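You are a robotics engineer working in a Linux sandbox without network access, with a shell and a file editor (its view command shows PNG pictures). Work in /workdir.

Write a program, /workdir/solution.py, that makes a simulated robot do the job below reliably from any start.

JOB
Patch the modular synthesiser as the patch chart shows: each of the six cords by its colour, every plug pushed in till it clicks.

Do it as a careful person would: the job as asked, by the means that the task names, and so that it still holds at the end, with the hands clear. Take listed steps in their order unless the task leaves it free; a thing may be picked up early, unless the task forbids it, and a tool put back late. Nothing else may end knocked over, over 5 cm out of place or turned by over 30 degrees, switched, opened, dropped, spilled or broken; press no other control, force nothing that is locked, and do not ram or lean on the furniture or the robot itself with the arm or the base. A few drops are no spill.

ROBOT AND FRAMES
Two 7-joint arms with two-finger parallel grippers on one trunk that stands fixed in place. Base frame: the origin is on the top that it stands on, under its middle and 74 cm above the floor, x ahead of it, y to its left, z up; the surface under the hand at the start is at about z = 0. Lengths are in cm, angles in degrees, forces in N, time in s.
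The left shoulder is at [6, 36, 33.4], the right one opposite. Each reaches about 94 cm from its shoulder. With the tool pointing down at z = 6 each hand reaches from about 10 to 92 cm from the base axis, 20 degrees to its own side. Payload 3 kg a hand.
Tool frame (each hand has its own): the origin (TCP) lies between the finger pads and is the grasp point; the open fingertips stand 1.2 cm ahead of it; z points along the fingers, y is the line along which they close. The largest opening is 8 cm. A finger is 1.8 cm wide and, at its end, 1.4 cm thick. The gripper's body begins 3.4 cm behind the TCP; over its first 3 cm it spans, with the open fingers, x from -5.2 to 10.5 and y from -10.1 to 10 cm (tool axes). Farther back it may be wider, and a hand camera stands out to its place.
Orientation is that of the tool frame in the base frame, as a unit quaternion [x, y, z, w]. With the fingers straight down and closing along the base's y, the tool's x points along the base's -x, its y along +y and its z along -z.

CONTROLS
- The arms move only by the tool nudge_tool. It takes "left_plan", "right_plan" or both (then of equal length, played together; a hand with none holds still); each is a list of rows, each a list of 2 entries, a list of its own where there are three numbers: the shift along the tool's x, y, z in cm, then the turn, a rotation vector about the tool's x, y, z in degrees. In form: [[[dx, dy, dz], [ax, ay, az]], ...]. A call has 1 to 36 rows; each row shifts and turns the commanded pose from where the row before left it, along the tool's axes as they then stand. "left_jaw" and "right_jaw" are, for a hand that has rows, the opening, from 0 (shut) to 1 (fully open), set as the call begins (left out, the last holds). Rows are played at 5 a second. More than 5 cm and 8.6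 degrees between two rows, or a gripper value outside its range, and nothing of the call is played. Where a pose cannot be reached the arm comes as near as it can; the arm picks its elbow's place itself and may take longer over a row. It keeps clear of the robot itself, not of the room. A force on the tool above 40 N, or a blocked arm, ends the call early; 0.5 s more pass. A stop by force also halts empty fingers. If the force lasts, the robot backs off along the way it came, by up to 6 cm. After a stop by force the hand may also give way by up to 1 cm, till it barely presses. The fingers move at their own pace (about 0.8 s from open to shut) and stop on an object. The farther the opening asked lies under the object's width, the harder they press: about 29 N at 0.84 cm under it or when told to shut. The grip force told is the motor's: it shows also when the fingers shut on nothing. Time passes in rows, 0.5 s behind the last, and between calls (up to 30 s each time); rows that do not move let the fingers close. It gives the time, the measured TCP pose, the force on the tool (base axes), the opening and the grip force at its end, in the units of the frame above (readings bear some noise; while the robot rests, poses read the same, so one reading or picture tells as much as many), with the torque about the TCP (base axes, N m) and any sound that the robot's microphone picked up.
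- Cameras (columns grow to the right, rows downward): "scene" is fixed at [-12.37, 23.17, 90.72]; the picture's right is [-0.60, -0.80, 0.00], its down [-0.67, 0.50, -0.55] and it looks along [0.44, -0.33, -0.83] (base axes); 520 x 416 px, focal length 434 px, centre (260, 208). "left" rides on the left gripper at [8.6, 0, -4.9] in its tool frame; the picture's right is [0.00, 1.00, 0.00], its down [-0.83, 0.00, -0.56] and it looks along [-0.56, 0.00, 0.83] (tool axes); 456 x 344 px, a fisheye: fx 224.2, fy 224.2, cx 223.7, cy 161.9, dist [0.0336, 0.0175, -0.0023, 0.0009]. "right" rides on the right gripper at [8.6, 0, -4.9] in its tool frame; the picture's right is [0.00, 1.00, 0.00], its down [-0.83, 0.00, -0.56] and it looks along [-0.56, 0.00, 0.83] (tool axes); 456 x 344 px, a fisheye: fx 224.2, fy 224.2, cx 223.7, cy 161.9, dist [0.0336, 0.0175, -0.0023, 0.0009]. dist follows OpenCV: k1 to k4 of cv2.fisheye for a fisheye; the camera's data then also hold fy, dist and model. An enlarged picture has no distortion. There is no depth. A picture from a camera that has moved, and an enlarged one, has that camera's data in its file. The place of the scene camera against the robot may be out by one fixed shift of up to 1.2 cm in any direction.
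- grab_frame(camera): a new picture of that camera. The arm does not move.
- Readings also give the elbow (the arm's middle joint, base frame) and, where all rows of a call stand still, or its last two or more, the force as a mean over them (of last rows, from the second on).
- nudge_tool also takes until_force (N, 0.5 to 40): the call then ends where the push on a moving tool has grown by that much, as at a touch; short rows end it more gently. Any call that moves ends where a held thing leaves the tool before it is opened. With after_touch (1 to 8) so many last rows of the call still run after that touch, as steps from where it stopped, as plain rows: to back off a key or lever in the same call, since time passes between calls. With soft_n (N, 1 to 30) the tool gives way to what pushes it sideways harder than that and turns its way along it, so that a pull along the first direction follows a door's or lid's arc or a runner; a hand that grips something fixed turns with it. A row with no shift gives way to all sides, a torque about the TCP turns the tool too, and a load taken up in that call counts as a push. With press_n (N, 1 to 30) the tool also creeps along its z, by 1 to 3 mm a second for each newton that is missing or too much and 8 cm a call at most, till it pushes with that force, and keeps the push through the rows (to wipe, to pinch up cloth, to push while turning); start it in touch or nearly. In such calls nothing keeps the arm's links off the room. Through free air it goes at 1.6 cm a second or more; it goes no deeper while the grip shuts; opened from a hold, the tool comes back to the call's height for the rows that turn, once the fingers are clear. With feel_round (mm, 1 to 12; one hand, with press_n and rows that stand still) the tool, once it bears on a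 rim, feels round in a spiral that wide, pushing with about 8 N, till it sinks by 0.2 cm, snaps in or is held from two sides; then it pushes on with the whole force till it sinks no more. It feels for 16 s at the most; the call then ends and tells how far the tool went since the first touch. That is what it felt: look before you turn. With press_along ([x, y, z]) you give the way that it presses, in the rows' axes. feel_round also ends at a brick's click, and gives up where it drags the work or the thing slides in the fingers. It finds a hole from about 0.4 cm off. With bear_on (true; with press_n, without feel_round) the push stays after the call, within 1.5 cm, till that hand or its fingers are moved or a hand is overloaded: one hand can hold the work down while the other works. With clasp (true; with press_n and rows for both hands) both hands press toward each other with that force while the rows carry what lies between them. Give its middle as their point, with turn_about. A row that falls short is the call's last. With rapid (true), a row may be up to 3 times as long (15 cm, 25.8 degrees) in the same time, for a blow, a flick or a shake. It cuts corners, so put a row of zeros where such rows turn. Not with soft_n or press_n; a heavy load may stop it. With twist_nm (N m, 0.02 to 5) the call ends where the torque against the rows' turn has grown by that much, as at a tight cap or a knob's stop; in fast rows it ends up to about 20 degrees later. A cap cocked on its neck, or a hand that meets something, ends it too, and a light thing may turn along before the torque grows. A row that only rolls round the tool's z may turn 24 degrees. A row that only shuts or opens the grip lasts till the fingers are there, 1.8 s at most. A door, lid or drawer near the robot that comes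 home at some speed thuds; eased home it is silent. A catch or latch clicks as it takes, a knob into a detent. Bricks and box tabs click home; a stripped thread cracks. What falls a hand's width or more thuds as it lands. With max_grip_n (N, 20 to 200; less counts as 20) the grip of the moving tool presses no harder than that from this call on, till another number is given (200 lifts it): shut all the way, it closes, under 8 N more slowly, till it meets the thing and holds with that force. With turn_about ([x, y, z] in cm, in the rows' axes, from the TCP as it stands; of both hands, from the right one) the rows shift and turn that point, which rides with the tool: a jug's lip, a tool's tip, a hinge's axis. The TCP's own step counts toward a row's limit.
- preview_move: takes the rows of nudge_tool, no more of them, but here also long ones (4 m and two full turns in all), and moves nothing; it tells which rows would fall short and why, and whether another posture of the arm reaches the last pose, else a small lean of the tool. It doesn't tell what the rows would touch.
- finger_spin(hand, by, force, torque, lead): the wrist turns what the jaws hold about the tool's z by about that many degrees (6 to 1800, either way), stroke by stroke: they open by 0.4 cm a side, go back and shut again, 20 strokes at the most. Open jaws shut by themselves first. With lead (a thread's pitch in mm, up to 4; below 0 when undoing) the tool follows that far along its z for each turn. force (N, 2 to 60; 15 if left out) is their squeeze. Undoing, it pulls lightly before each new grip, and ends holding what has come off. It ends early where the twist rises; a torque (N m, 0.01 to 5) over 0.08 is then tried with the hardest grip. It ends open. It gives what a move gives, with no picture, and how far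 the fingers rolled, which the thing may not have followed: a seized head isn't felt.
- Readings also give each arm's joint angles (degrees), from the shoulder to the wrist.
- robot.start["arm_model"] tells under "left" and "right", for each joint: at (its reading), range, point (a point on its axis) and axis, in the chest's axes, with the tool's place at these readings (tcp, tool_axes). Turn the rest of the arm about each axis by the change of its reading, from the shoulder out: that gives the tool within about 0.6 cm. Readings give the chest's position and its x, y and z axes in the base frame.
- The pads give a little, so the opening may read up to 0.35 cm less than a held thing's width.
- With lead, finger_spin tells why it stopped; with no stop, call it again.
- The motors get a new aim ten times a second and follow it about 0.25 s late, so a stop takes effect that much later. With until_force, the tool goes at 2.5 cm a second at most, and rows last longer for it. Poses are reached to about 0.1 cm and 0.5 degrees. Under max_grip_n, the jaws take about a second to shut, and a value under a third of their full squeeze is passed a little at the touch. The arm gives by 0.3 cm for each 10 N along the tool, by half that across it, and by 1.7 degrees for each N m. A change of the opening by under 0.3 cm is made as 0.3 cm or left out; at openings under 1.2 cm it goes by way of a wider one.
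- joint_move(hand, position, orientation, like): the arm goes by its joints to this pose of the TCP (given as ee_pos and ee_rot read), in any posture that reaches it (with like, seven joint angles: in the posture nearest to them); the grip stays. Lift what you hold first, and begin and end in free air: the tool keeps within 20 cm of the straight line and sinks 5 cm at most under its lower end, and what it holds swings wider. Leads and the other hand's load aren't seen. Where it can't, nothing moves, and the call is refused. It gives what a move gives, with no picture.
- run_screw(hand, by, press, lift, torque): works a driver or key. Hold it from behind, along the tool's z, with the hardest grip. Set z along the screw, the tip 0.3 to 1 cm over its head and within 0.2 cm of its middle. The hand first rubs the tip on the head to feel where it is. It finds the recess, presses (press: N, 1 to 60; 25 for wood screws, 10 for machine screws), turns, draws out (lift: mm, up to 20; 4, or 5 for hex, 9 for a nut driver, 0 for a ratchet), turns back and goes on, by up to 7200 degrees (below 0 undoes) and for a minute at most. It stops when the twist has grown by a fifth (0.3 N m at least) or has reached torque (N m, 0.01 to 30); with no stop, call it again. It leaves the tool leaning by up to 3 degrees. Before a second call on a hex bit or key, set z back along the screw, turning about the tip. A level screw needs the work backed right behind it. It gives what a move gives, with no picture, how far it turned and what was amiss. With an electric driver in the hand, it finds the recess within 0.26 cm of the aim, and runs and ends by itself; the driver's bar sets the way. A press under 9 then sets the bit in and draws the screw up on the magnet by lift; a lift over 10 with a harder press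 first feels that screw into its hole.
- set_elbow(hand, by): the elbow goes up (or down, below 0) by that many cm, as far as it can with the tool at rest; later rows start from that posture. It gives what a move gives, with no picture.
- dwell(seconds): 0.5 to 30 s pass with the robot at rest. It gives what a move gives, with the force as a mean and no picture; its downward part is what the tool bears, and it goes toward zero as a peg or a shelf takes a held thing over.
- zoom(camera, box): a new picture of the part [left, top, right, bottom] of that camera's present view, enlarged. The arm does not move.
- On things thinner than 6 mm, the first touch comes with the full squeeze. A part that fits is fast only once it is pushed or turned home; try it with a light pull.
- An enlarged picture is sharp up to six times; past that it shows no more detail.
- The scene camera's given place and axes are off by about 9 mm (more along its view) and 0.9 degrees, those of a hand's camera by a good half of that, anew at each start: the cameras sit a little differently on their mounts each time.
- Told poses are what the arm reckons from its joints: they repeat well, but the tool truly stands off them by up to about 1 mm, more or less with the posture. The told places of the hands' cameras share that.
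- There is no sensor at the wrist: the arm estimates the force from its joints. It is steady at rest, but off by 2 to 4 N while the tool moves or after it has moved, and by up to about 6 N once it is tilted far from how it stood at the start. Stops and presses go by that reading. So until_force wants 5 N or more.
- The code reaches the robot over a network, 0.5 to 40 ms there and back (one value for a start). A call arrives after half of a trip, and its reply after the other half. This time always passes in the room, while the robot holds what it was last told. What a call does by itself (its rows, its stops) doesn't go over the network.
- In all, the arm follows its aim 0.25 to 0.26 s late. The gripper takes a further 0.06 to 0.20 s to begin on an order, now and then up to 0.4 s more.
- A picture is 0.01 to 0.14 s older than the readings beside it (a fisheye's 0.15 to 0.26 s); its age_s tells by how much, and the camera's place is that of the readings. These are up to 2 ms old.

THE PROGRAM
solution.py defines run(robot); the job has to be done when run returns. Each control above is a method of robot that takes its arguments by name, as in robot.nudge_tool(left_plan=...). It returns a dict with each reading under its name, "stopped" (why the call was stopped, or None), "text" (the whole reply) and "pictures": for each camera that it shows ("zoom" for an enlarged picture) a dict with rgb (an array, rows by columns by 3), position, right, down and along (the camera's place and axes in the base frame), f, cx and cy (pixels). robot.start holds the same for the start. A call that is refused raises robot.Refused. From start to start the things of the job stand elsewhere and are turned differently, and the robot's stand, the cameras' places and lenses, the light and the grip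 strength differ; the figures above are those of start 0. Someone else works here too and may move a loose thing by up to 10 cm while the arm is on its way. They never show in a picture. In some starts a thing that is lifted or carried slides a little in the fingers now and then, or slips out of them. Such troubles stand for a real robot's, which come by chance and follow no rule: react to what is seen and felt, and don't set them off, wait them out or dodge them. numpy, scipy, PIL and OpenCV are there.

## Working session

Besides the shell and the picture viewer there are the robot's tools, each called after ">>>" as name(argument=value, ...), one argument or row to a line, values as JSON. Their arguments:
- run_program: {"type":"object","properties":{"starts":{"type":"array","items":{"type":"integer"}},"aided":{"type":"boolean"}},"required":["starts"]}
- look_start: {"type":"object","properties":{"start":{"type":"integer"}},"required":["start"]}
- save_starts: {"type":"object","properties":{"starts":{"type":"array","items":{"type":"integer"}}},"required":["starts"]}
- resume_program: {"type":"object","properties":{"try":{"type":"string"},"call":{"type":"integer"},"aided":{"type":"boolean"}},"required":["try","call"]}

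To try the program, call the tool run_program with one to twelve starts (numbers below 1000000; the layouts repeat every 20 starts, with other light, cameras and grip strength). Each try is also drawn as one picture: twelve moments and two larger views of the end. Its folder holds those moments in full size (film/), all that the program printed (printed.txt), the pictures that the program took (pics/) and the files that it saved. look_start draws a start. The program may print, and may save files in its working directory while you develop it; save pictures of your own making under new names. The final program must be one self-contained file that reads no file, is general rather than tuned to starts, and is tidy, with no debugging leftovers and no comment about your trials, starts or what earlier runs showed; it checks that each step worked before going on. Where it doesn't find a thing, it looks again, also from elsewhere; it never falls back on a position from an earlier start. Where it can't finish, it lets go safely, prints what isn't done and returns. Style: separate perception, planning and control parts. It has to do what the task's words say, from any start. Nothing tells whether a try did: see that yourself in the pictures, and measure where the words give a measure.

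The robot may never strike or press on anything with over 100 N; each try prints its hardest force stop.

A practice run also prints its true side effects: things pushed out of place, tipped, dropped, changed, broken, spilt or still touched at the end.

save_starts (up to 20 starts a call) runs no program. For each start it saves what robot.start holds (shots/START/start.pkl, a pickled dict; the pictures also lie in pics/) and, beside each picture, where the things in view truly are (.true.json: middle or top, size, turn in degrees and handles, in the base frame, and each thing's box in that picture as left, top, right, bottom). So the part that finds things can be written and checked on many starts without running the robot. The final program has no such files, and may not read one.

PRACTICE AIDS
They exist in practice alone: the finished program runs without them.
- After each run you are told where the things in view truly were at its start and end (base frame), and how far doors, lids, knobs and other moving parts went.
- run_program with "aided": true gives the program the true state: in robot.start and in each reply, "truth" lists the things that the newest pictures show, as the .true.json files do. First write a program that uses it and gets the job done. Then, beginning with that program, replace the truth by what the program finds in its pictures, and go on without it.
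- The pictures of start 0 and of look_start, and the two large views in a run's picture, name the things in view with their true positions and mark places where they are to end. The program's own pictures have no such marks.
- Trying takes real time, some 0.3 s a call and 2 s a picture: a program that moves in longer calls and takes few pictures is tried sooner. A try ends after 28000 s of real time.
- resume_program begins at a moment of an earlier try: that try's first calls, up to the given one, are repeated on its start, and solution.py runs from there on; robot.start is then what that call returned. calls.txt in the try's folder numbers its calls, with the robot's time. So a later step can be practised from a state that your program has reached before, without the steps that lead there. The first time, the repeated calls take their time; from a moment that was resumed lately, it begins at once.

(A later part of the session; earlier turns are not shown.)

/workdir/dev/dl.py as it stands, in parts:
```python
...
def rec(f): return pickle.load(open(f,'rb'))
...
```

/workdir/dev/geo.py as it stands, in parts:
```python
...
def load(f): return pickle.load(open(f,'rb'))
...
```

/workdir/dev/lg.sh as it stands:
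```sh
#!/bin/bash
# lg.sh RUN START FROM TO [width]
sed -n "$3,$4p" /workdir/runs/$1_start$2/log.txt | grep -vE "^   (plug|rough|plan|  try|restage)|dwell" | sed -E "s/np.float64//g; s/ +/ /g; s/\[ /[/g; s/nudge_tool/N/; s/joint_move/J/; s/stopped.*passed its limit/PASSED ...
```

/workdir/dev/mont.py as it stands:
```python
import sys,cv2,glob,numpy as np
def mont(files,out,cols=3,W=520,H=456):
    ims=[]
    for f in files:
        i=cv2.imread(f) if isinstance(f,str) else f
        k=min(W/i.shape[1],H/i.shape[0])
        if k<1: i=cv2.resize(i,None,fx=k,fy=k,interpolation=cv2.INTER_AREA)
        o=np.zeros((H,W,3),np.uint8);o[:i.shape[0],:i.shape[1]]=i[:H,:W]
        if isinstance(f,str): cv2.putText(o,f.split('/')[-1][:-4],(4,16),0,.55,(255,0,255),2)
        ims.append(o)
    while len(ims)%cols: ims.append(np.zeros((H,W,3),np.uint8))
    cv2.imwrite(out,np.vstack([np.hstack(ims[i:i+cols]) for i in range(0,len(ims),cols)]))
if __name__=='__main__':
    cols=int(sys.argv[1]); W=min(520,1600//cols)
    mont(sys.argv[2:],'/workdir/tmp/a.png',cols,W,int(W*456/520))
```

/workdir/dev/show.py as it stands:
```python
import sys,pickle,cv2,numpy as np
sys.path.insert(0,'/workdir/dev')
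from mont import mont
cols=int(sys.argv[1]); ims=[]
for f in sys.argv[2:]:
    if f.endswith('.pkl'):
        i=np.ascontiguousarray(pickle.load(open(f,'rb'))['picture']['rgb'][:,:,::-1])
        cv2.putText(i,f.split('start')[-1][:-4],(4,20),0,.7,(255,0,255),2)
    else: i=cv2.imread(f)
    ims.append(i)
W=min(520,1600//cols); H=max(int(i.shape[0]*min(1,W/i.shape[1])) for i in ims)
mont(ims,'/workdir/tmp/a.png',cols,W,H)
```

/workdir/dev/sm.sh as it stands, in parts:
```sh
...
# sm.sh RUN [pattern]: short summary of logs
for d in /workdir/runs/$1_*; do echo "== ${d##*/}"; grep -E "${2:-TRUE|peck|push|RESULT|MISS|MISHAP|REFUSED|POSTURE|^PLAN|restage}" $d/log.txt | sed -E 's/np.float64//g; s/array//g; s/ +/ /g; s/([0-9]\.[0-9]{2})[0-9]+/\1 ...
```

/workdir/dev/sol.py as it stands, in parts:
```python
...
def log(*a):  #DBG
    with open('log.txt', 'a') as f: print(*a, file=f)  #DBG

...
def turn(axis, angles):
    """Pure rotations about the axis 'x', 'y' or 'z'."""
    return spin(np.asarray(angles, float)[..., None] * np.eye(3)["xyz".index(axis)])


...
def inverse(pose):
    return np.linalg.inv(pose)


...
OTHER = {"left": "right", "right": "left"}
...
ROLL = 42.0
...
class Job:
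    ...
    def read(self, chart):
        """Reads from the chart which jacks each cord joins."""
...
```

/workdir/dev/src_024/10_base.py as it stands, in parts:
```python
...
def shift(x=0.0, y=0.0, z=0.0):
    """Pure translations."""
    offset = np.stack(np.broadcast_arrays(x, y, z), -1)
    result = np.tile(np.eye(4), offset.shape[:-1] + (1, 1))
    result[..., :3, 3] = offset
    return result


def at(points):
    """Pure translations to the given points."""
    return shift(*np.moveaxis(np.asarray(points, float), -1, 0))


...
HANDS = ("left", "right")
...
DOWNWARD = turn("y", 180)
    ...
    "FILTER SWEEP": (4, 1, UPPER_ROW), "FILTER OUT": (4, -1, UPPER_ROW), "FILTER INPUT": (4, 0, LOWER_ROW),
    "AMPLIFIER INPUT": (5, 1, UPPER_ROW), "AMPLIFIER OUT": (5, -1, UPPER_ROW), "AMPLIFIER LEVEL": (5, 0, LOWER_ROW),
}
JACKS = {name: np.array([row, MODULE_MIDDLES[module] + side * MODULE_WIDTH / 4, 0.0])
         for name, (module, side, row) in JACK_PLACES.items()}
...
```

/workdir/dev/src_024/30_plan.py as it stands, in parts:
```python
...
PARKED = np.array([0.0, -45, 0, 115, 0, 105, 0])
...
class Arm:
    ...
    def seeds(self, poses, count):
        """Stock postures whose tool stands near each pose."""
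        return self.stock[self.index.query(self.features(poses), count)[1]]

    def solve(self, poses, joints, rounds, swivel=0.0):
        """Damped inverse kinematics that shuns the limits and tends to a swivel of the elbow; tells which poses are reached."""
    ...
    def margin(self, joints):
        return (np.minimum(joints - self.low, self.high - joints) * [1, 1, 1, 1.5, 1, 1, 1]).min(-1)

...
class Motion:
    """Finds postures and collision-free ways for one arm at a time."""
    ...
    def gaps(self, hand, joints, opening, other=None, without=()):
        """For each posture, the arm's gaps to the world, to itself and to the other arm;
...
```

```bash
cd /workdir; sed -n 52,95p runs/024_start78/log.txt | grep -E "restage|t=|pick" | grep -v dwell | cut -c1-170 | sed -E "s/ +/ /g" | head -20; python3 dev/show.py 4 runs/024_start78/v016_spot_right.pkl runs/024_start78/v019_spot_right.pkl runs/024_start78/v029_spot_right.pkl runs/024_start78/v128_spot_right.pkl
```

```text
 t=44.9 nudge_tool right p [31.77 7.22 16.01] F [ 0.4 -1.2 -0.3] w 8.0 q [ 31 10 28 137 -7 35 61] 
 t=48.8 joint_move right p [44.23 5.92 42.12] F [-1.1 -0.8 0.3] w 8.0 q [ 35 -10 16 123 -23 47 99] 
 t=52.4 joint_move right p [ 46.12 -42.24 37.58] F [-1.4 -0.6 -0.2] w 8.0 q [ -5 -29 1 142 -12 64 57] 
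 t=54.3 joint_move right p [ 22.89 -49.83 32.27] F [ 1.4 -0.2 0.7] w 8.0 q [-50 -47 0 159 11 91 25] 
 plan right pick inf crowd 0.0 lean 0.0 limit 4.0
 plan left pick inf crowd 0.0 lean 0.0 limit 4.0
 restage right drop 24.22364578950158 [ 27.08 -49.25] [-0.22 0.45 -0.87] costs 3.7 0.4 7.6 [ 40.77 -58.33] [ 48.49 -40.56] 6.0
 t=60.4 joint_move right p [ 28.52 -52.29 15.99] F [ 1.4 -0.2 -0.2] w 8.0 q [-46 -11 4 158 13 62 55] 
 t=61.6 nudge_tool right p [ 28.48 -52.24 7.54] F [ 0.7 0.6 -0.4] w 8.0 q [-45 4 4 159 16 45 52] 
 shot v017_pick_right
 t=64.4 nudge_tool right p [ 27.94 -50.81 4.48] F [0.6 0.4 0.3] w 2.48 q [-46 10 7 160 18 39 9] 
 shot v018_pick_right
 t=66.2 nudge_tool right p [ 27.43 -50.07 3.07] F [0.1 1.1 1.2] w 2.48 q [-46 12 7 161 20 36 7] 
 t=67.8 nudge_tool right p [ 27.07 -49.22 1.54] F [-1.6 2.8 -0.9] w 2.48 q [-46 16 8 161 21 32 6] 
 t=69.3 nudge_tool right p [ 27.07 -49.23 1.54] F [-1.5 2.8 -0.7] w 0.19 q [-46 16 8 161 21 32 6] 
 t=84.1 nudge_tool right p [ 27.2 -49.58 36.01] F [ 0.8 0.5 -0.4] w 0.19 q [-48 -37 5 147 13 98 18] 
 t=87.5 nudge_tool right p [ 26.89 -48.93 42.9 ] F [-0.4 2. -1.4] w 0.19 q [-47 -39 4 138 13 109 21] 
 t=89.4 joint_move right p [ 40.8 -58.37 42.98] F [-0.4 -1. 0.2] w 0.19 q [-32 -27 -1 131 0 75 -31] 
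 t=99.4 nudge_tool right p [ 48.34 -40.57 6.9 ] F [-0.5 -1.5 0.1] w 0.19 q [-16 13 8 151 -7 16 -1] 
 t=101.5 nudge_tool right p [ 48.42 -40.54 3.04] F [-0.4 -0.5 -0.6] w 0.19 q [-13 21 5 149 -10 11 2] 
```

View /workdir/tmp/a.png

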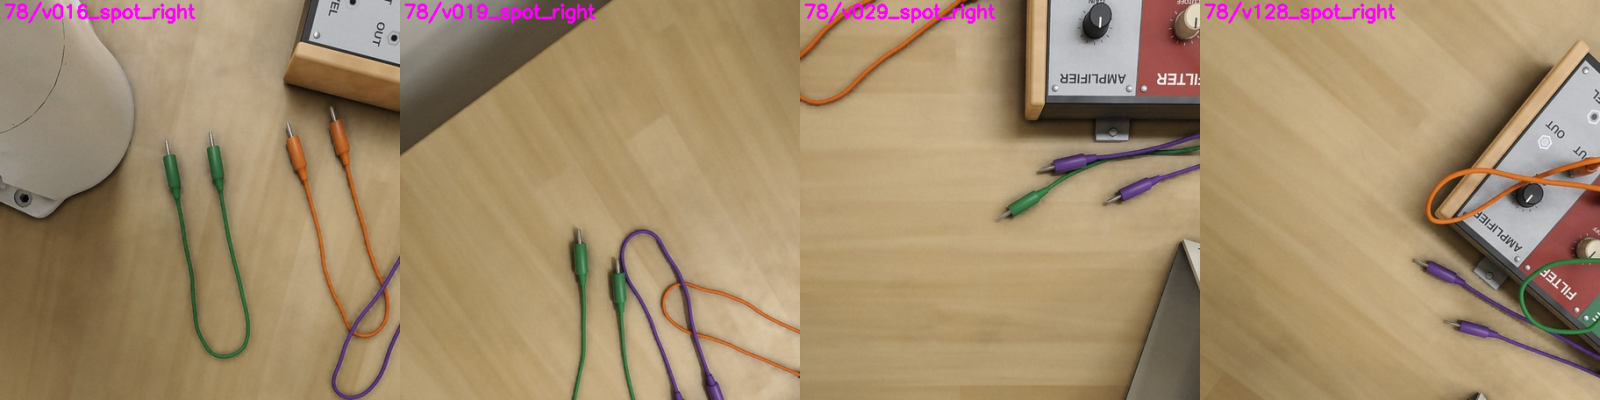

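```bash
cd /workdir; for s in 61 64 66 67 71 74; do grep -n "something is in the way" runs/024_start$s/log.txt | cut -d: -f1 | while read n; do echo "$s:$n $(sed -n "$((n-14)),${n}p" runs/024_start$s/log.txt | grep -E "shot" | tail -1) $(sed -n "$((n-14)),${n}p" runs/024_start$s/log.txt | grep -E "^  pick" | sed -E 's/ +/ /g; s/vs planned.*ERR/ERR/' | cut -c1-130) | $(sed -n "$((n-1))p" runs/024_start$s/log.txt | sed -E 's/ +/ /g; s/.*p \[/[/; s/ w .*(passed|grown).*/ STOP/; s/ q \[.*//' | cut -c1-60)"; done; done
```

```text
61:182    shot v031_pick_right  pick green right [ 34.74 -46.12 0.48] pitch -2.3 rise 0.2 share 0.76 ERR [-0.07 -0.02 -0.05] tilt -2.3 | [ 34.82 -45.88 2.67] F [-2.1 0.3 2. ] w 2.55
61:349    shot v049_pick_right  pick green right [ 39.97 -46.6 0.62] pitch -8.1 rise 0.0 share 0.71 ERR [-0.13 0.07 -0.12] tilt 6.9 | [ 39.26 -46.21 1.97] F [ 0.2 -1.3 4.5] w 2.48
64:521    shot v074_pick_right  pick red right [26.99 16.11 0.63] pitch 4.7 rise -0.0 share 0.6 ERR [-0.06 0.13 -0.06] tilt -4.7 | [26.6 13.64 1.78] F [ 0.8 -0.2 7.5] w 2.55
64:550    shot v077_pick_right  pick red right [27.01 16.14 0.62] pitch 4.8 rise 0.2 share 0.64 ERR [-0.07 0.15 -0.03] tilt -4.8 | [26.9 14.17 1.95] F [ 0.8 -3. 10.9] w 2.55
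64:580    shot v080_pick_right  pick red right [27.01 16.12 0.64] pitch 4.3 rise -0.0 share 0.63 ERR [-0.05 0.15 -0.05] tilt -4.3 | [26.66 13.58 1.77] F [ 0.5 -0.4 8.5] w 2.55
64:607    shot v083_pick_right  pick red right [26.99 16.11 0.61] pitch 5.1 rise 0.2 share 0.61 ERR [-0.09 0.13 -0.06] tilt -5.1 | [26.84 14.72 2.53] F [0.3 0.3 2.4] w 2.55
64:638    shot v086_pick_right  pick red right [26.99 16.08 0.6 ] pitch 4.7 rise 0.2 share 0.61 ERR [-0.09 0.14 -0.09] tilt -4.7 | [27.04 16.12 2.43] F [ 0. -1.1 1.7] w 2.55
66:161    shot v024_pick_right  pick green right [ 41.77 -35.58 0.56] pitch 0.6 rise -0.0 share 0.62 ERR [-0.15 -0.02 -0.11] tilt 2.4 | [ 41.91 -35.63 1.64] F [-2.7 -1.6 4.8] w 2.46
66:708    shot v085_pick_right  pick orange right [37.2 31.83 0.88] pitch 8.3 rise 0.2 share 0.82 ERR [-0.09 -0.02 -0.05] tilt -15.3 | [38.15 31.53 1.82] F [-3.7 -3.3 6. ] w 2.48
67:887    shot v109_pick_right  pick red right [ 44.49 -34.04 0.66] pitch 5.9 rise 0.0 share 0.67 ERR [-0.07 0.01 0.01] tilt -5.9 | [ 44.5 -34.08 1.66] F [0.6 0. 8.5] w 2.48
71:589    shot v083_pick_right  pick red right [35.61 29.84 0.45] pitch -6.2 rise 0.2 share 0.73 ERR [-0.12 -0.07 0.06] tilt -3.2 | [36.39 29.23 1.81] F [ 1.7 -0.4 4.9] w 2.49
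71:617    shot v086_pick_right  pick red right [35.68 29.78 0.5 ] pitch -3.1 rise 0.2 share 0.77 ERR [-0.13 -0.09 0.03] tilt -1.1 | [37.63 28.26 2.02] F [-0.2 1.4 3.9] w 2.46
74:1046    shot v133_pick_right  pick yellow right [27.34 42.58 0.48] pitch 2.5 rise -0.0 share 0.94 ERR [-0.16 0.06 -0.16] tilt -2.5 | [28.03 41.04 2.35] F [ 3.3 -0.5 -0.7] w 2.49
74:1419    shot v182_pick_left  | [ 29.79 -14.41 1.65] F [ 0.1 -2.3 5.2] w 2.47
```

```bash
cd /workdir; bash dev/lg.sh 024 64 514 521 230 | grep -E "t=|MISHAP"; bash dev/lg.sh 024 64 632 638 230| grep -E "t=|MISHAP"; python3 dev/show.py 4 runs/024_start61/v031_pick_right.pkl runs/024_start61/v049_pick_right.pkl runs/024_start64/v074_pick_right.pkl runs/024_start64/v086_pick_right.pkl runs/024_start66/v024_pick_right.pkl runs/024_start67/v109_pick_right.pkl runs/024_start71/v083_pick_right.pkl runs/024_start74/v133_pick_right.pkl
```

```text
 t=710.7 N right p [26.76 13.77 3.26] F [-0.1 -0.5 1.9] w 2.55 q [42 37 26 118 -27 44 -175] ['head pan, tilt: [-14.4, 66.7]']
 t=712.2 N right p [26.6 13.64 1.78] F [0.8 -0.2 7.5] w 2.55 q [43 38 24 118 -29 42 -173] ['head pan, tilt: [-14.4, 66.7]']
MISHAP The red cord something is in the way of the fingers 712.2
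 t=823.2 N right p [26.99 16.19 3.42] F [0.7 -0.3 0.6] w 2.55 q [58 33 9 123 -11 25 -186] ['head pan, tilt: [-14.4, 66.7]']
 t=824.9 N right p [27.04 16.12 2.43] F [0. -1.1 1.7] w 2.55 q [58 34 8 122 -12 24 -186] stopped in row 5 (right hand): the force on the tool changed by as much as was asked; the commanded pose now lies on the row's line, as far a
MISHAP The red cord something is in the way of the fingers 824.9
```

View /workdir/tmp/a.png

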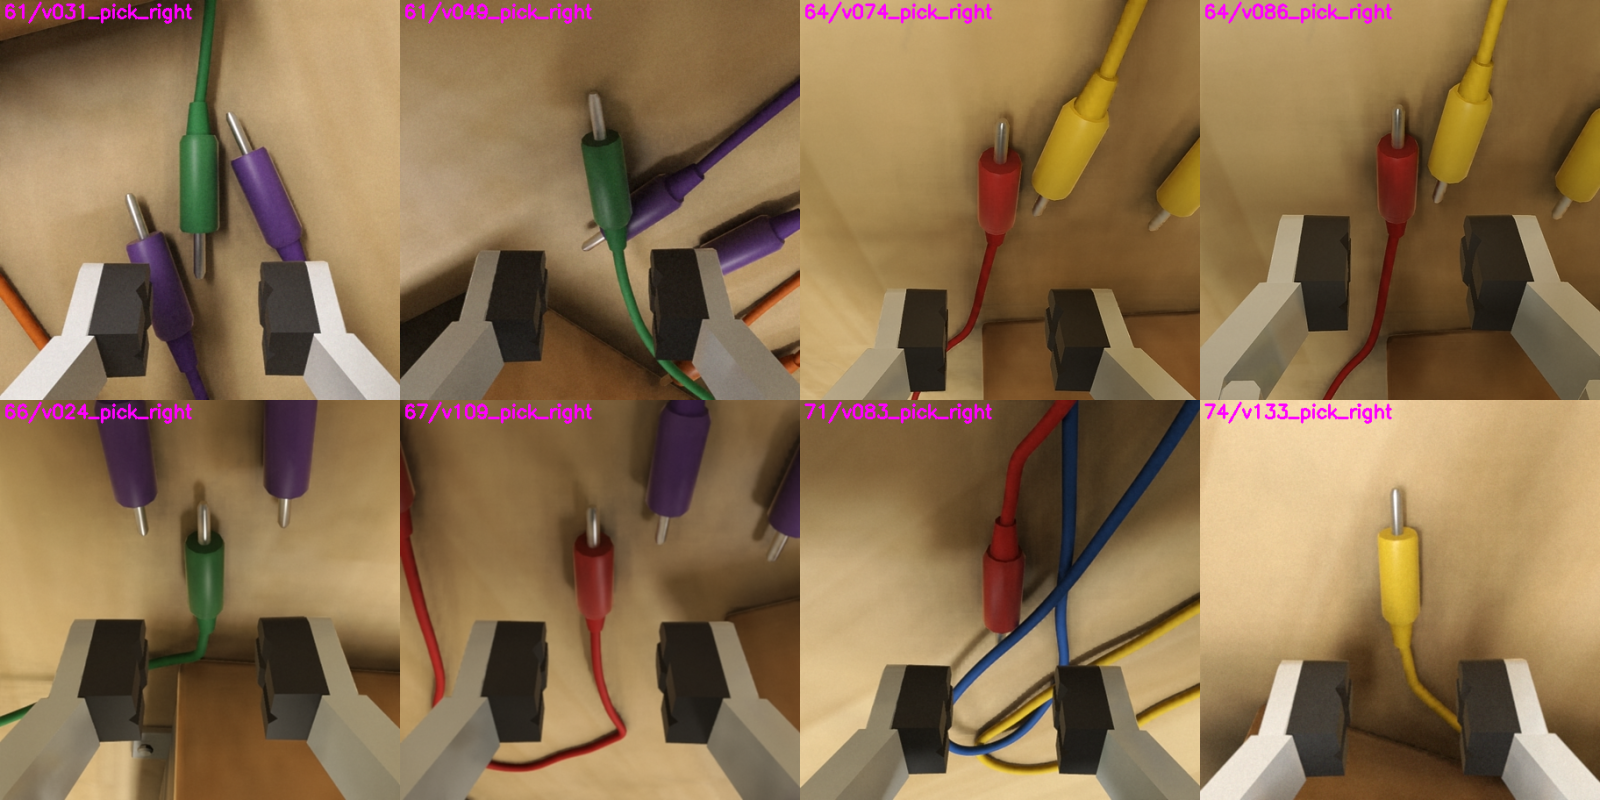

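```bash
cd /workdir; for s in 61 63 66 67 71 74; do grep -nE "lost the barrel|keels|sits badly" runs/024_start$s/log.txt | cut -d: -f1 | while read n; do echo "== $s:$n $(sed -n "${n}p" runs/024_start$s/log.txt | cut -c8-70)";  sed -n "$((n-40)),${n}p" runs/024_start$s/log.txt | grep -E "^  (pick|offered|held)|^  measured" | sed -E 's/ +/ /g; s/\[ /[/g; s/vs planned.*ERR/ERR/' | cut -c1-130; sed -n "$((n-40)),${n}p" runs/024_start$s/log.txt | grep -E "t=|shot" | grep -v dwell | tail -7 | sed -E 's/ +/ /g; s/.*(nudge_tool|joint_move) (.).* p \[ ?([^]]*)\].* w ([0-9.]+) q.*/\2[\3]w\4/; s/ shot //' | tr '\n' ' '; echo; done; done
```

```text
== 61:921 The yellow cord the left hand has lost the barrel 1300.1
 pick yellow right [27.49 16.63 0.52] pitch -10.7 rise -0.0 share 0.83 ERR [-0.18 -0.02 -0.11] tilt 4.3
 measured yellow right change [-0. 0.04 0.06] [0.54 -3.39 -0. ] 0.85 ERR [-0.07 -0.05 0.01] tilt 0.4
 offered [-0.1 0.04 0.09] -14.2
v119_offer_left l[29.87 5.72 25.82]w4.54 v120_offer_left v121_offer_right l[28.22 3.2 23.69]w4.54 l[26.5 0.8 22.96]w4.54 l[26.85 0.68 23.02]w2.6 
== 61:970 The yellow cord the left hand has lost the barrel 1383.4
 pick yellow right [25.34 14.39 0.6 ] pitch -11.1 rise 0.0 share 0.78 ERR [-0.08 0.1 -0.01] tilt 6.9
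 measured yellow right change [-0.15 0.02 0.03] [1.14 -5.92 0. ] 0.7 ERR [-0.05 -0.03 0.05] tilt -0.0
 offered [-0.18 0.02 -0.05] -17.1
v125_offer_left l[34.02 5.43 26.91]w4.49 v126_offer_left v127_offer_right l[32.07 3.43 24.3 ]w4.49 l[30.44 1.19 23.32]w4.49 l[30.13 1.37 23.29]w2.57 
== 61:2176 The purple cord the left hand has lost the barrel 3280.2
 pick purple right [28.85 9.83 0.79] pitch -30.7 rise 1.11 share 0.72 vs planned [-0.28 -0.67 0.19] 
l[39.93 26.71 61.37]w2.44 l[23.45 -13.58 16. ]w2.44 l[23.44 -13.54 11.75]w2.46 v258_aim_left l[23.5 -13.66 7.32]w2.46 l[23.48 -13.61 7.26]w1.14 l[23.44 -13.54 7.72]w1.27 
== 63:195 The green cord the left hand has lost the barrel 262.7
 pick green right [49.03 -37.77 0.47] pitch -19.9 rise 0.0 share 0.73 ERR [-0.18 0.02 -0.15] tilt 1.1
 measured green right change [0.08 0.02 0.19] [0.83 -0.93 0. ] 0.75 ERR [-0.07 0.07 0.07] tilt 0.1
 offered [-0.05 0.02 0.23] -21.0
v032_offer_left l[40.55 -12.94 27.2 ]w4.53 v033_offer_left v034_offer_right l[40.31 -15.26 24.36]w4.53 l[39.65 -17.56 22.81]w4.5 l[39.32 -17.55 22.84]w2.2 
== 63:454 The orange cord the left hand has lost the barrel 667.8
 pick orange right [32.35 -68.67 0.62] pitch -5.9 rise 0.0 share 0.77 ERR [-0.06 -0.04 -0.01] tilt 5.1
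 measured orange right change [-0.1 0.02 0.23] [0.5 -5.28 0. ] 0.81 ERR [-0.05 0.01 0.26] tilt -0.1
 offered [-0.11 0.02 0.25] -11.4
v063_offer_left l[45.61 -24.82 26.36]w4.53 v064_offer_left v065_offer_right l[44.6 -27.51 24.08]w4.53 l[43.83 -30.5 23.17]w4.53 l[43.43 -30.42 23.2 ]w2.58 
== 66:423 The green cord the left hand has lost the barrel 646.8
 pick green right [52.74 19.53 0.57] pitch 1.6 rise -0.0 share 0.7 ERR [-0.06 0.01 -0. ] tilt 0.4
 measured green right change [-0.08 -0.01 -0.08] [-0.23 -9.82 0. ] 0.74 ERR [-0.06 -0.02 0.07] tilt 0.3
 offered [-0.24 -0.01 -0.06] -8.4
v052_offer_left l[42.16 -16.31 25.41]w4.46 v053_offer_left v054_offer_right l[40.44 -18.66 22.58]w4.46 l[38.59 -20.98 21.89]w4.46 l[38.95 -21.17 21.94]w2.48 
== 67:622 The orange cord the plug sits badly in the fingers 961.4
 pick orange right [33.49 31.32 0.89] pitch 10.0 rise 0.23 share 0.9 ERR [-0.1 0.09 -0.07] tilt -17.0
 measured orange right change [-0.09 0.03 -0.71] [3.3 -4.01 -0. ] 0.79 ERR [-0.13 -0.01 0.01] tilt -0.3
 offered [-0.16 0.03 -0.66] 6.0
r[37.09 -15.33 21.93]w1.04 l[33.33 36.03 62.59]w4.5 l[40.41 -8.11 25.27]w4.5 v079_offer_left l[40.42 -8.06 25.26]w4.5 v080_offer_left v081_offer_right 
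== 67:1348 The blue cord the plug keels over 2000.5
 measured blue right change [0.15 0.01 0.34] [0.2 0.08 -0. ] 0.77 ERR [0.02 0.03 0.25] tilt -0.2
 offered [-0.15 0.01 0.37] -12.7
 measured blue left change [0.01 0.01 -0.14] [-0.06 -0.37 0. ] 0.81 ERR [0.02 0.09 0.05] tilt -0.0
 held [-0.06 0.01 2.45] [-0.06 -3.12 -0. ]
 measured blue left change [-0.17 -0.01 0.2 ] [-0.07 -5.36 0. ] 0.28 ERR [-0.05 0.02 0.27] tilt 1.4
l[28.5 3.23 8.8 ]w1.12 l[28.55 3.39 8.43]w1.12 l[28.58 3.42 8.42]w1.12 l[28.62 3.44 8.37]w1.12 l[28.77 3.6 8.29]w1.12 l[28.76 3.64 7.96]w1.12 l[28.73 3.73 7.96]w1.12 
== 67:1398 The blue cord the left hand has lost the barrel 2113.2
 pick blue right [25.57 26.51 0.47] pitch -15.2 rise -0.0 share 0.61 ERR [-0.12 0. -0.02] tilt 2.8
 measured blue right change [-0.07 -0.01 0.1 ] [-0.3 -2.17 -0. ] 0.75 ERR [-0.14 -0.08 0.1 ] tilt -0.3
 offered [-0.36 -0.01 0.01] -25.6
v169_offer_left l[40.01 -15.42 27.66]w4.5 v170_offer_left v171_offer_right l[37.98 -17.51 25. ]w4.5 l[35.81 -19.44 24.83]w4.5 l[36.07 -19.63 24.82]w2.52 
== 71:1008 The yellow cord the left hand has lost the barrel 1421.5
 pick yellow right [38.14 15.76 0.62] pitch -12.1 rise 0.0 share 0.87 ERR [-0.03 0.04 -0.03] tilt 5.9
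 measured yellow right change [-0.1 0.01 0.18] [0.27 -4.94 0. ] 0.84 ERR [0.01 0.02 0.17] tilt 0.2
 offered [-0.17 0.01 0.09] -25.0
v132_offer_left l[33.87 16.06 27.52]w4.49 v133_offer_left v134_offer_right l[32.16 14.14 24.64]w4.49 l[30.09 12.09 24. ]w4.49 l[30.12 12.08 23.96]w3.85 
== 74:1460 The yellow cord the plug sits badly in the fingers 2179.9
 pick yellow left [25.96 -11.25 1.22] pitch -22.1 rise 0.77 share 0.49 ERR [-0.88 0.2 -0.49] tilt 39.9
 measured yellow left change [0.33 0.03 0.16] [0.63 -29.1 0. ] 0.5 ERR [0.01 -0.04 0.03] tilt 7.8
 offered [0. 0.03 0.15] -41.5
l[36.42 31.68 22.03]w1.08 r[33.38 -36.01 62.59]w4.52 r[39.33 24.1 25.52]w4.52 v186_offer_right r[39.44 24.12 25.41]w4.52 v187_offer_right v188_offer_left 
```

```bash
cd /workdir/dev; cat sol.py | head; cat > t20.py <<'E'
import re,glob,sys
from dl import *
rows=[]
for d in sorted(glob.glob('/workdir/runs/%s_*'%sys.argv[1])):
    L=open(d+'/log.txt').read().split('\n')
    for i,l in enumerate(L):
        if l.startswith('  offered'):
            v=[float(x) for x in re.findall(r'-?\d+\.?\d*',l)]
            shots=[x.split()[1] for x in L[i-20:i] if 'shot' in x and 'offer' in x]
            r=rec(d+'/'+shots[-1]+'.pkl'); g=r['note']['holder']; t=OTHER[g]
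            G=r['tools'][g]; T=r['tools'][t]@turn('z',-ROLL)
            R=inverse(T)@G
            roll=np.degrees(np.arctan2(R[0,1]*np.sign(R[1,1]),abs(R[1,1]))); lean=np.degrees(np.arcsin(R[2,2]))
            tt=[x for x in L[i+1:i+8] if ' t=' in x and t in x]
            if len(tt)<3 or 'MISHAP' in L[i+1]: continue
            k=next((k for k,x in enumerate(tt) if float(x.split(' w ')[1].split()[0])<4.2),None)
            if k is None: continue
            P=[np.array([float(y) for y in re.search(r'p \[([^]]*)\]',x).group(1).split()]) for x in tt]
            F=[np.array([float(y) for y in re.search(r'F \[([^]]*)\]',x).group(1).split()]) for x in tt]
            w=float(tt[k].split(' w ')[1].split()[0])
            rows.append((v[3],roll,lean,v[0],v[2],w,*(T[:3,:3].T@(P[k]-P[k-1])),*(T[:3,:3].T@F[k])))
rows=np.array(rows); print(len(rows))
print('pitch roll lean x slide w dx dy dz Fx Fy Fz')
bad=rows[:,5]>1.3
print(rows[bad].round(2))
m=(~bad)&((rows[:,0]<-9)|(abs(rows[:,7])>0.15)); print(rows[m][np.argsort(rows[m][:,0])].round(2))
print(np.percentile(rows[:,0],[5,25,50,75,95]),np.percentile(abs(rows[:,1]),[25,50,75,95]))
E
python3 t20.py 024
```

```text
"""Patch a modular synthesiser as its chart shows.

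A plug lies on its side but has to go in from above, so one hand picks it up and passes it to
the other, which takes it lengthwise, measures how it sits in the fingers and pushes it home.
Lengths are in cm, angles in degrees; poses are 4x4 matrices and may come in batches.
"""
from collections import namedtuple

import cv2
import numpy as np
173
pitch roll lean x slide w dx dy dz Fx Fy Fz
[[-14.2    9.36   0.39  -0.1    0.09   2.6    0.06  -0.35  -0.11  -5.07 -11.49   0.78]
 [-17.1   -7.47   0.09  -0.18  -0.05   2.57  -0.02   0.35   0.06  -2.49  10.79   0.17]
 [-21.    15.48   0.15  -0.05   0.23   2.2    0.05   0.32   0.05   0.31   8.15  -7.  ]
 [-11.4   -5.53   0.15  -0.11   0.25   2.58   0.03   0.41   0.04   3.55   9.34  -4.94]
 [ -8.4    5.25   0.07  -0.24  -0.06   2.48   0.05  -0.4   -0.07  -1.39 -11.87   2.62]
 [-25.6    3.94   7.85  -0.36   0.01   2.52  -0.01  -0.32  -0.06  -3.08 -16.03   4.33]
 [-25.     0.74   7.88  -0.17   0.09   3.85  -0.04  -0.03  -0.01  -1.59  -4.8   -1.5 ]]
[[-32.5   -5.02   0.05  -0.28   0.19   1.12  -0.     0.05   0.05   2.63   4.36  -6.05]
 [-24.4    8.11   8.26  -0.12  -0.17   1.08   0.01   0.02  -0.02  -0.16   1.1   -2.37]
 [-23.7    4.4    7.88  -0.24   0.11   1.12   0.01  -0.    -0.05  -1.15  -1.05   0.93]
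 [-21.2   13.82   0.03   0.07   0.32   1.11   0.04   0.04   0.04  -2.67   1.39  -2.64]
 [-20.5   15.17   0.2    0.08  -0.05   1.09  -0.     0.     0.05   0.83  -2.19  -7.28]
 [-19.    -5.09  -0.12  -0.09  -0.06   1.08  -0.04   0.05  -0.11  -4.61   3.06  -2.55]
 [-18.8    4.19   8.04  -0.1    0.19   1.1    0.01  -0.02  -0.01  -0.68  -3.28  -0.93]
 [-18.    11.98   0.03  -0.07   0.07   1.13  -0.     0.04  -0.     2.71   1.31  -5.41]
 [-18.    -0.05   0.11  -0.03   0.07   1.11   0.03   0.07  -0.04   1.86   1.    -3.85]
 [-18.     1.33  -0.08  -0.29   0.03   1.12  -0.03   0.06  -0.22  -0.95   2.13  -3.65]
 [-17.   -12.5    0.07  -0.13   0.18   1.11   0.02   0.03   0.    -2.99   1.45  -4.97]
 [-16.7  -11.78  -0.65  -0.06  -0.08   1.1   -0.05   0.04   0.03  -1.54   3.44  -6.97]
 [-16.4    9.65   0.01  -0.09  -0.23   1.15  -0.    -0.01  -0.01   1.24  -1.19  -3.81]
 [-15.7    2.41  -0.01  -0.12   0.28   1.08  -0.     0.    -0.03   0.26   1.18  -1.62]
 [-15.5   18.65  -0.19  -0.29   0.35   1.12   0.03  -0.02   0.02   0.62  -0.84  -0.45]
 [-13.2    7.08   8.48  -0.09  -0.11   1.11  -0.09   0.04   0.03   4.11   2.57   1.42]
 [-13.2   -4.51   0.21   0.02   0.46   1.12   0.01  -0.01   0.01   0.9   -0.94  -1.17]
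 [-12.8   16.31  -0.19  -0.05   0.06   1.08   0.    -0.     0.01  -0.31  -1.12  -0.98]
 [-12.7    1.5   -0.21  -0.15   0.37   1.08   0.     0.     0.     1.     0.54   2.09]
 [-12.5   15.38  -0.22  -0.2    0.3    1.1    0.02  -0.01   0.01   0.89   0.12  -6.34]
 [-12.3   -2.45   0.21  -0.09   0.04   1.12  -0.01  -0.04  -0.03   1.37   0.75  -5.58]
 [-12.2    2.     7.7   -0.09  -0.03   1.11   0.02   0.    -0.01  -0.9   -1.11  -0.88]
 [-11.     8.18   0.02  -0.16   0.09   1.08   0.03   0.02  -0.02   1.37   2.67  -5.92]
 [-10.7    9.32  -0.13  -0.44   0.26   1.08  -0.03  -0.01  -0.09  -0.98  -0.51   1.74]
 [-10.5   16.03   7.9   -0.09  -0.06   1.12   0.01   0.05  -0.03  -0.37   0.82  -2.54]
 [-10.4   -1.51   7.97  -0.29   0.28   1.08  -0.01   0.05   0.    -0.46   2.89  -2.1 ]
 [ -9.6    2.34   7.75  -0.4    0.21   1.04   0.06  -0.02  -0.06   2.03  -0.59  -0.58]
 [ -9.2   -2.32   7.47  -0.13   0.16   1.08  -0.    -0.01  -0.01   0.24   1.1   -3.12]
 [ -9.1   -5.66   7.73  -0.14  -0.09   1.11  -0.02   0.03   0.01   0.63   1.94  -4.51]]
[-18.88  -8.    -1.3    0.1    5.88] [ 3.68  7.89 13.8  19.78]
```

```bash
cd /workdir; sed -n 2168,2180p runs/024_start61/log.txt | grep -v dwell | sed -E 's/ +/ /g' | cut -c1-520; for s in 61 67 74; do grep -n "limit at 4" runs/024_start$s/log.txt | cut -d: -f1 | while read n; do echo "== $s $n"; bash dev/lg.sh 024 $s $((n-5)) $((n+2)) 200; done; done
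```

```text
 t=3273.4 joint_move left p [ 23.45 -13.58 16. ] F [-0.6 -1.2 0.1] w 2.44 q [ 70 12 0 132 0 36 101] ['stops so far: 1, the hardest at 40 N']
 t=3274.3 nudge_tool left p [ 23.44 -13.54 11.75] F [-1.7 -0.9 1.2] w 2.46 q [ 70 17 0 132 0 31 101] ['stops so far: 1, the hardest at 40 N']
 shot v258_aim_left
 holes [0.038, -0.022, 0.01] {'OSCILLATOR SQUARE': 0.01, 'ENVELOPE INVERSE': 0.02, 'WOBBLE RAMP': 0.01}
 aim ENVELOPE OUT False
 t=3277.8 nudge_tool left p [ 23.5 -13.66 7.32] F [-1.8 -0.2 4.4] w 2.46 q [ 70 23 1 132 0 25 101] ['stops so far: 1, the hardest at 40 N']
 t=3279.3 nudge_tool left p [ 23.48 -13.61 7.26] F [-1.9 1.3 1.8] w 1.14 q [ 70 23 0 132 -1 25 101] ['stops so far: 1, the hardest at 40 N']
 t=3280.2 nudge_tool left p [ 23.44 -13.54 7.72] F [-0.7 2.3 9.7] w 1.27 q [ 70 22 1 133 0 24 100] stopped in row 2 (left hand): the force on the tool passed its limit at 142 N (the readings are from after the stop); the commanded pose is now the measured one ['stops so far: 2, the hardest at 142 N', 'stopped in row 2 (left hand): the force on the tool passed its limit at 142 N (the readings are from after the stop); the commanded pose is now the measured one']
MISHAP The purple cord the left hand has lost the barrel 3280.2
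 t=3282.3 nudge_tool left p [ 23.43 -13.47 7.73] F [-1.7 -1.1 -1.6] w 2.5 q [ 70 22 1 133 0 24 100] ['stops so far: 2, the hardest at 142 N']
 t=3285.7 nudge_tool left p [ 23.36 -13.37 14.32] F [-0.5 -1.8 -2.3] w 2.5 q [ 69 13 1 133 0 33 100] ['stops so far: 2, the hardest at 142 N']
 t=3290.9 nudge_tool left p [ 23.34 -13.38 25.94] F [-1.5 -0.6 -1.8] w 2.5 q [ 68 1 2 129 0 49 100] ['stops so far: 2, the hardest at 142 N']
 t=3292.0 nudge_tool right p [ 33.33 -36. 62.64] F [-0.5 1.2 -1.6] w 2.47 q [ 0 -45 0 115 0 105 0] ['stops so far: 2, the hardest at 142 N']
== 61 448
 t=615.0 N right p [29.32 -58.27 8.09] F [-0.6 -0.2 -0.3] w 2.96 q [-33 3 -11 160 8 33 -34] 
 shot v061_pick_right
 t=617.9 N right p [28.66 -57.39 4.77] F [-1.2 0.5 1.1] w 2.47 q [-30 10 -12 160 14 27 3] 
 shot v062_pick_right
 t=619.7 N right p [28.46 -56.97 3.15] F [-1.8 -1.4 1.1] w 2.47 q [-31 13 -11 160 18 24 0] 
 t=621.5 N right p [28.2 -56.68 1.43] F [-1.3 -0.9 1.1] w 2.47 q [-32 16 -8 159 22 21 -2] PASSED at 40 N 
 t=623.0 N right p [28.2 -56.69 1.43] F [-1.2 -0.9 1. ] w 0.21 q [-32 16 -8 159 22 21 -2] ['stops so far: 1, the hardest at 40 N']
 t=637.3 N right p [28.52 -56.98 35.38] F [-0.3 -2.3 -2.3] w 0.21 q [-32 -35 -11 146 -1 84 19] ['stops so far: 1, the hardest at 40 N']
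== 67 309
 t=413.9 N left p [45.6 -27.55 1.53] F [1.2 -0.6 -1.4] w 2.52 q [50 66 3 61 32 61 64] 
 t=415.4 N left p [45.61 -27.55 1.57] F [0.6 -1.3 -0.9] w 1.08 q [50 66 3 61 32 61 64] 
 t=425.6 N left p [43.02 -25.12 23.96] F [-1. -0.2 -1.1] w 1.08 q [51 38 1 79 31 71 70] 
 REFUSED left [48.57 -30.74 16. ] [0.28 -0.41 -0.87] [42.5, 45.9, 16.6, 88.5, -30.4, 18.7, -158.5] from [51.2, 37.6, 0.7, 79.2, 31.3, 70.7, 69.6] other [-0.2, -45.0, 0.1, 114.9, 0.2, 105.1, 0.0] it fo
 t=429.1 J left p [49.76 -25.44 17.39] F [-0.7 0.2 -0.4] w 1.08 q [46 42 10 84 0 45 -44] 
 t=432.1 J left p [47.35 -29.31 14.27] F [-17.4 10.5 -2.7] w 1.08 q [48 45 12 88 -30 28 -141] PASSED at 44 N 
 POSTURE wanted [42 46 17 89 -30 19 -158]
MISHAP The green cord the left arm was PASSED at 44 N 
== 67 311
 t=425.6 N left p [43.02 -25.12 23.96] F [-1. -0.2 -1.1] w 1.08 q [51 38 1 79 31 71 70] 
 REFUSED left [48.57 -30.74 16. ] [0.28 -0.41 -0.87] [42.5, 45.9, 16.6, 88.5, -30.4, 18.7, -158.5] from [51.2, 37.6, 0.7, 79.2, 31.3, 70.7, 69.6] other [-0.2, -45.0, 0.1, 114.9, 0.2, 105.1, 0.0] it fo
 t=429.1 J left p [49.76 -25.44 17.39] F [-0.7 0.2 -0.4] w 1.08 q [46 42 10 84 0 45 -44] 
 t=432.1 J left p [47.35 -29.31 14.27] F [-17.4 10.5 -2.7] w 1.08 q [48 45 12 88 -30 28 -141] PASSED at 44 N 
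 POSTURE wanted [42 46 17 89 -30 19 -158]
MISHAP The green cord the left arm was PASSED at 44 N 
 t=433.2 N right p [33.31 -35.96 62.67] F [1.3 -0.5 -0.6] w 2.95 q [0 -45 0 115 0 105 0] ['stops so far: 1, the hardest at 44 N']
 t=435.1 N left p [46.63 -29.15 16.1 ] F [-9.4 8.3 -5.2] w 1.08 q [47 42 13 89 -30 31 -141] stopped in row 4 (left hand): the force on the tool changed by as much as was asked; the commanded pose now 
== 74 1149
 t=1751.3 N right p [28.55 2.8 7.88] F [1. -2.4 3.2] w 1.12 q [56 14 4 147 -9 19 87] 
 peck 0.79 [0.01 0. ] [1. -2.4 3.2]
 peck 0.79 [0.01 0. ] [1. -2.4 3.2]
 t=1753.2 N right p [28.59 2.81 7.6 ] F [0.9 -1.6 14.6] w 1.12 q [55 15 4 146 -7 20 86] 
 t=1755.2 N right p [28.59 2.77 7.53] F [1.6 -0.2 18.8] w 1.12 q [55 15 4 146 -7 19 86] 
 t=1756.3 N right p [28.58 2.77 7.15] F [2.9 0.8 0.6] w 1.12 q [55 15 4 146 -8 19 87] PASSED at 40 N 
 push True [2.9 0.8 0.6] [0.04 -0.03 0.06]
 t=1758.2 N right p [28.58 2.77 7.15] F [2.6 0.1 3.2] w 1.12 q [55 15 4 146 -8 19 87] ['stops so far: 1, the hardest at 40 N']
```

```bash
cd /workdir; python3 dev/show.py 3 runs/024_start61/v258_aim_left.pkl runs/024_start61/v257*.pkl runs/024_start61/v259*.pkl; ls runs/024_start61/ | grep -E "v25[5-9]|v26[0-1]"
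```

```text
v255_pick_right.pkl
v256_pick_right.pkl
v257_spot_right.pkl
v258_aim_left.pkl
v259_spot_left.pkl
v260_aim_left.pkl
v261_spot_left.pkl
```

View /workdir/tmp/a.png

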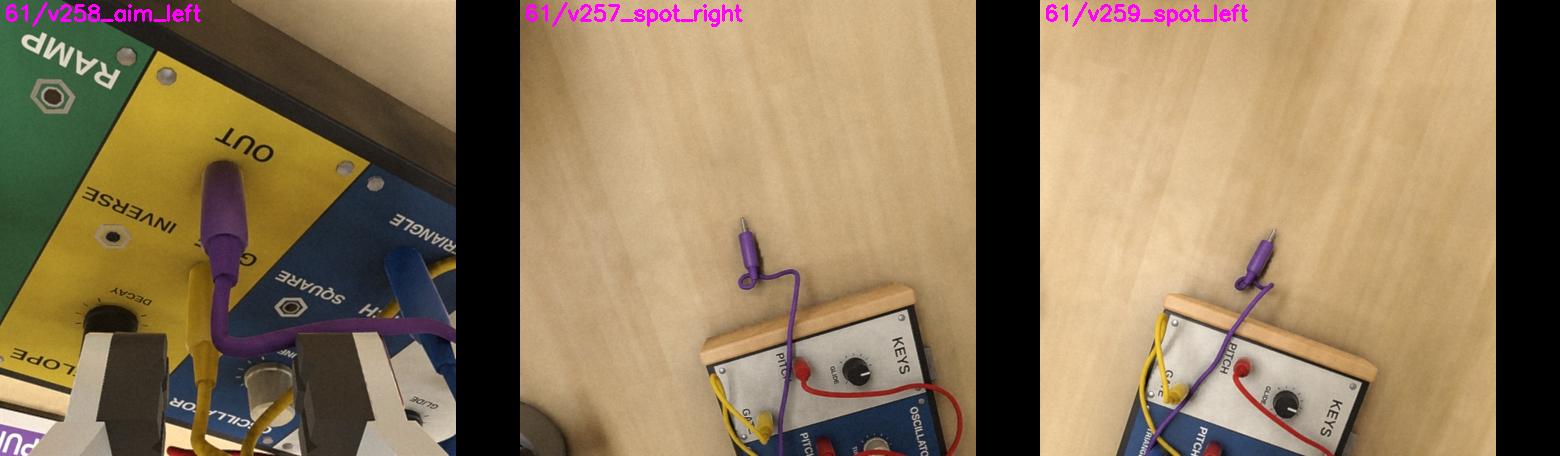

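```bash
cd /workdir/dev; ls ../shots | tr '\n' ' '; grep -E "^calibrate|^panel" ../runs/024_start61/log.txt | cut -c1-170; cat > t21.py <<'E'
from dl import *
st=pickle.load(open('/workdir/shots/1/start.pkl','rb'))
M=Motion(st); panel=shift(28.4,-16.95,5)
for hand in HANDS:
  for lean in (0,10,20):
    yaw=np.arange(0,360,20.)
    arm=M.arms[hand]; res=[]
    for y in yaw:
      best=None
      for way in ((0,) if not lean else (1,-1)):
        T=panel@at(JACKS['AMPLIFIER LEVEL'])@turn('z',y)@DOWNWARD@shift(z=-1.85)@turn('y',lean*way)@shift(z=-0.35)
        for sw in (0,80,-80):
          J=arm.seeds(T[None],8)[0]; J,ok=arm.solve(np.repeat(T[None],8,0),J,40,sw); ok&=arm.margin(J)>4
          if ok.any():
            g=M.gaps(hand,J[ok],1.9,PARKED,('synth',))[:,:4]; k=g.min(1).argmax()
            if best is None or g[k].min()>best[0]: best=(g[k].min(),g[k].argmin(),J[ok][k],way)
      res.append('-' if best is None else f'{best[0]:.1f}/{best[1]}')
    print(hand,lean,' '.join(res))
E
python3 t21.py
```

```text
0 1 10 11 12 13 14 15 16 17 18 19 2 3 4 5 6 7 8 9 panel [ 29.43 -17.12   5.  ] 0.5 0.919852785165432
calibrate [-0.412, -0.401, 0.049, 0.802, 0.488, -0.139, -0.976, 0.168, -0.382] 50 [0.06 0.11] [ 28.45 -16.97   5.  ]
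calibrate [0.115, -0.577, -0.29, 0.075, 0.267, 0.484, -0.925, 0.043, -0.63] 29 [0.16 0.27] [ 28.5  -17.09   5.  ]
left 0 -3.5/0 -3.2/0 -6.4/3 -0.8/0 -2.6/0 -3.3/0 -2.1/0 -0.1/0 0.5/3 0.5/3 0.5/3 0.5/3 -0.8/0 -2.6/0 -3.3/0 -2.1/0 -0.1/0 -1.9/0
left 10 -2.4/0 -2.2/0 -2.9/3 0.4/0 -2.1/0 -3.1/0 -1.4/0 1.2/0 2.7/3 2.8/0 2.8/0 2.5/3 0.4/0 -2.1/0 -3.1/0 -1.4/0 1.0/0 -1.2/0
left 20 -1.1/0 -0.9/0 0.3/0 1.3/0 -1.5/0 -2.8/0 -0.6/0 2.3/0 4.3/0 4.2/0 4.2/0 4.3/0 1.3/0 -1.5/0 -2.8/0 -0.6/0 1.5/0 -0.2/0
right 0 -3.5/0 -3.2/0 -1.2/0 - - -3.3/0 - - - - - - -0.8/0 -2.6/0 -3.3/0 -2.1/0 -0.1/0 -
right 10 - - - - -3.1/0 - -2.8/0 - - - - -0.9/0 -2.0/0 -2.1/0 -3.1/0 -2.8/0 - -
right 20 - - - - -3.5/0 -2.8/0 -3.5/0 - - - - - -3.0/0 -3.5/0 -3.3/0 -3.5/0 - -
```

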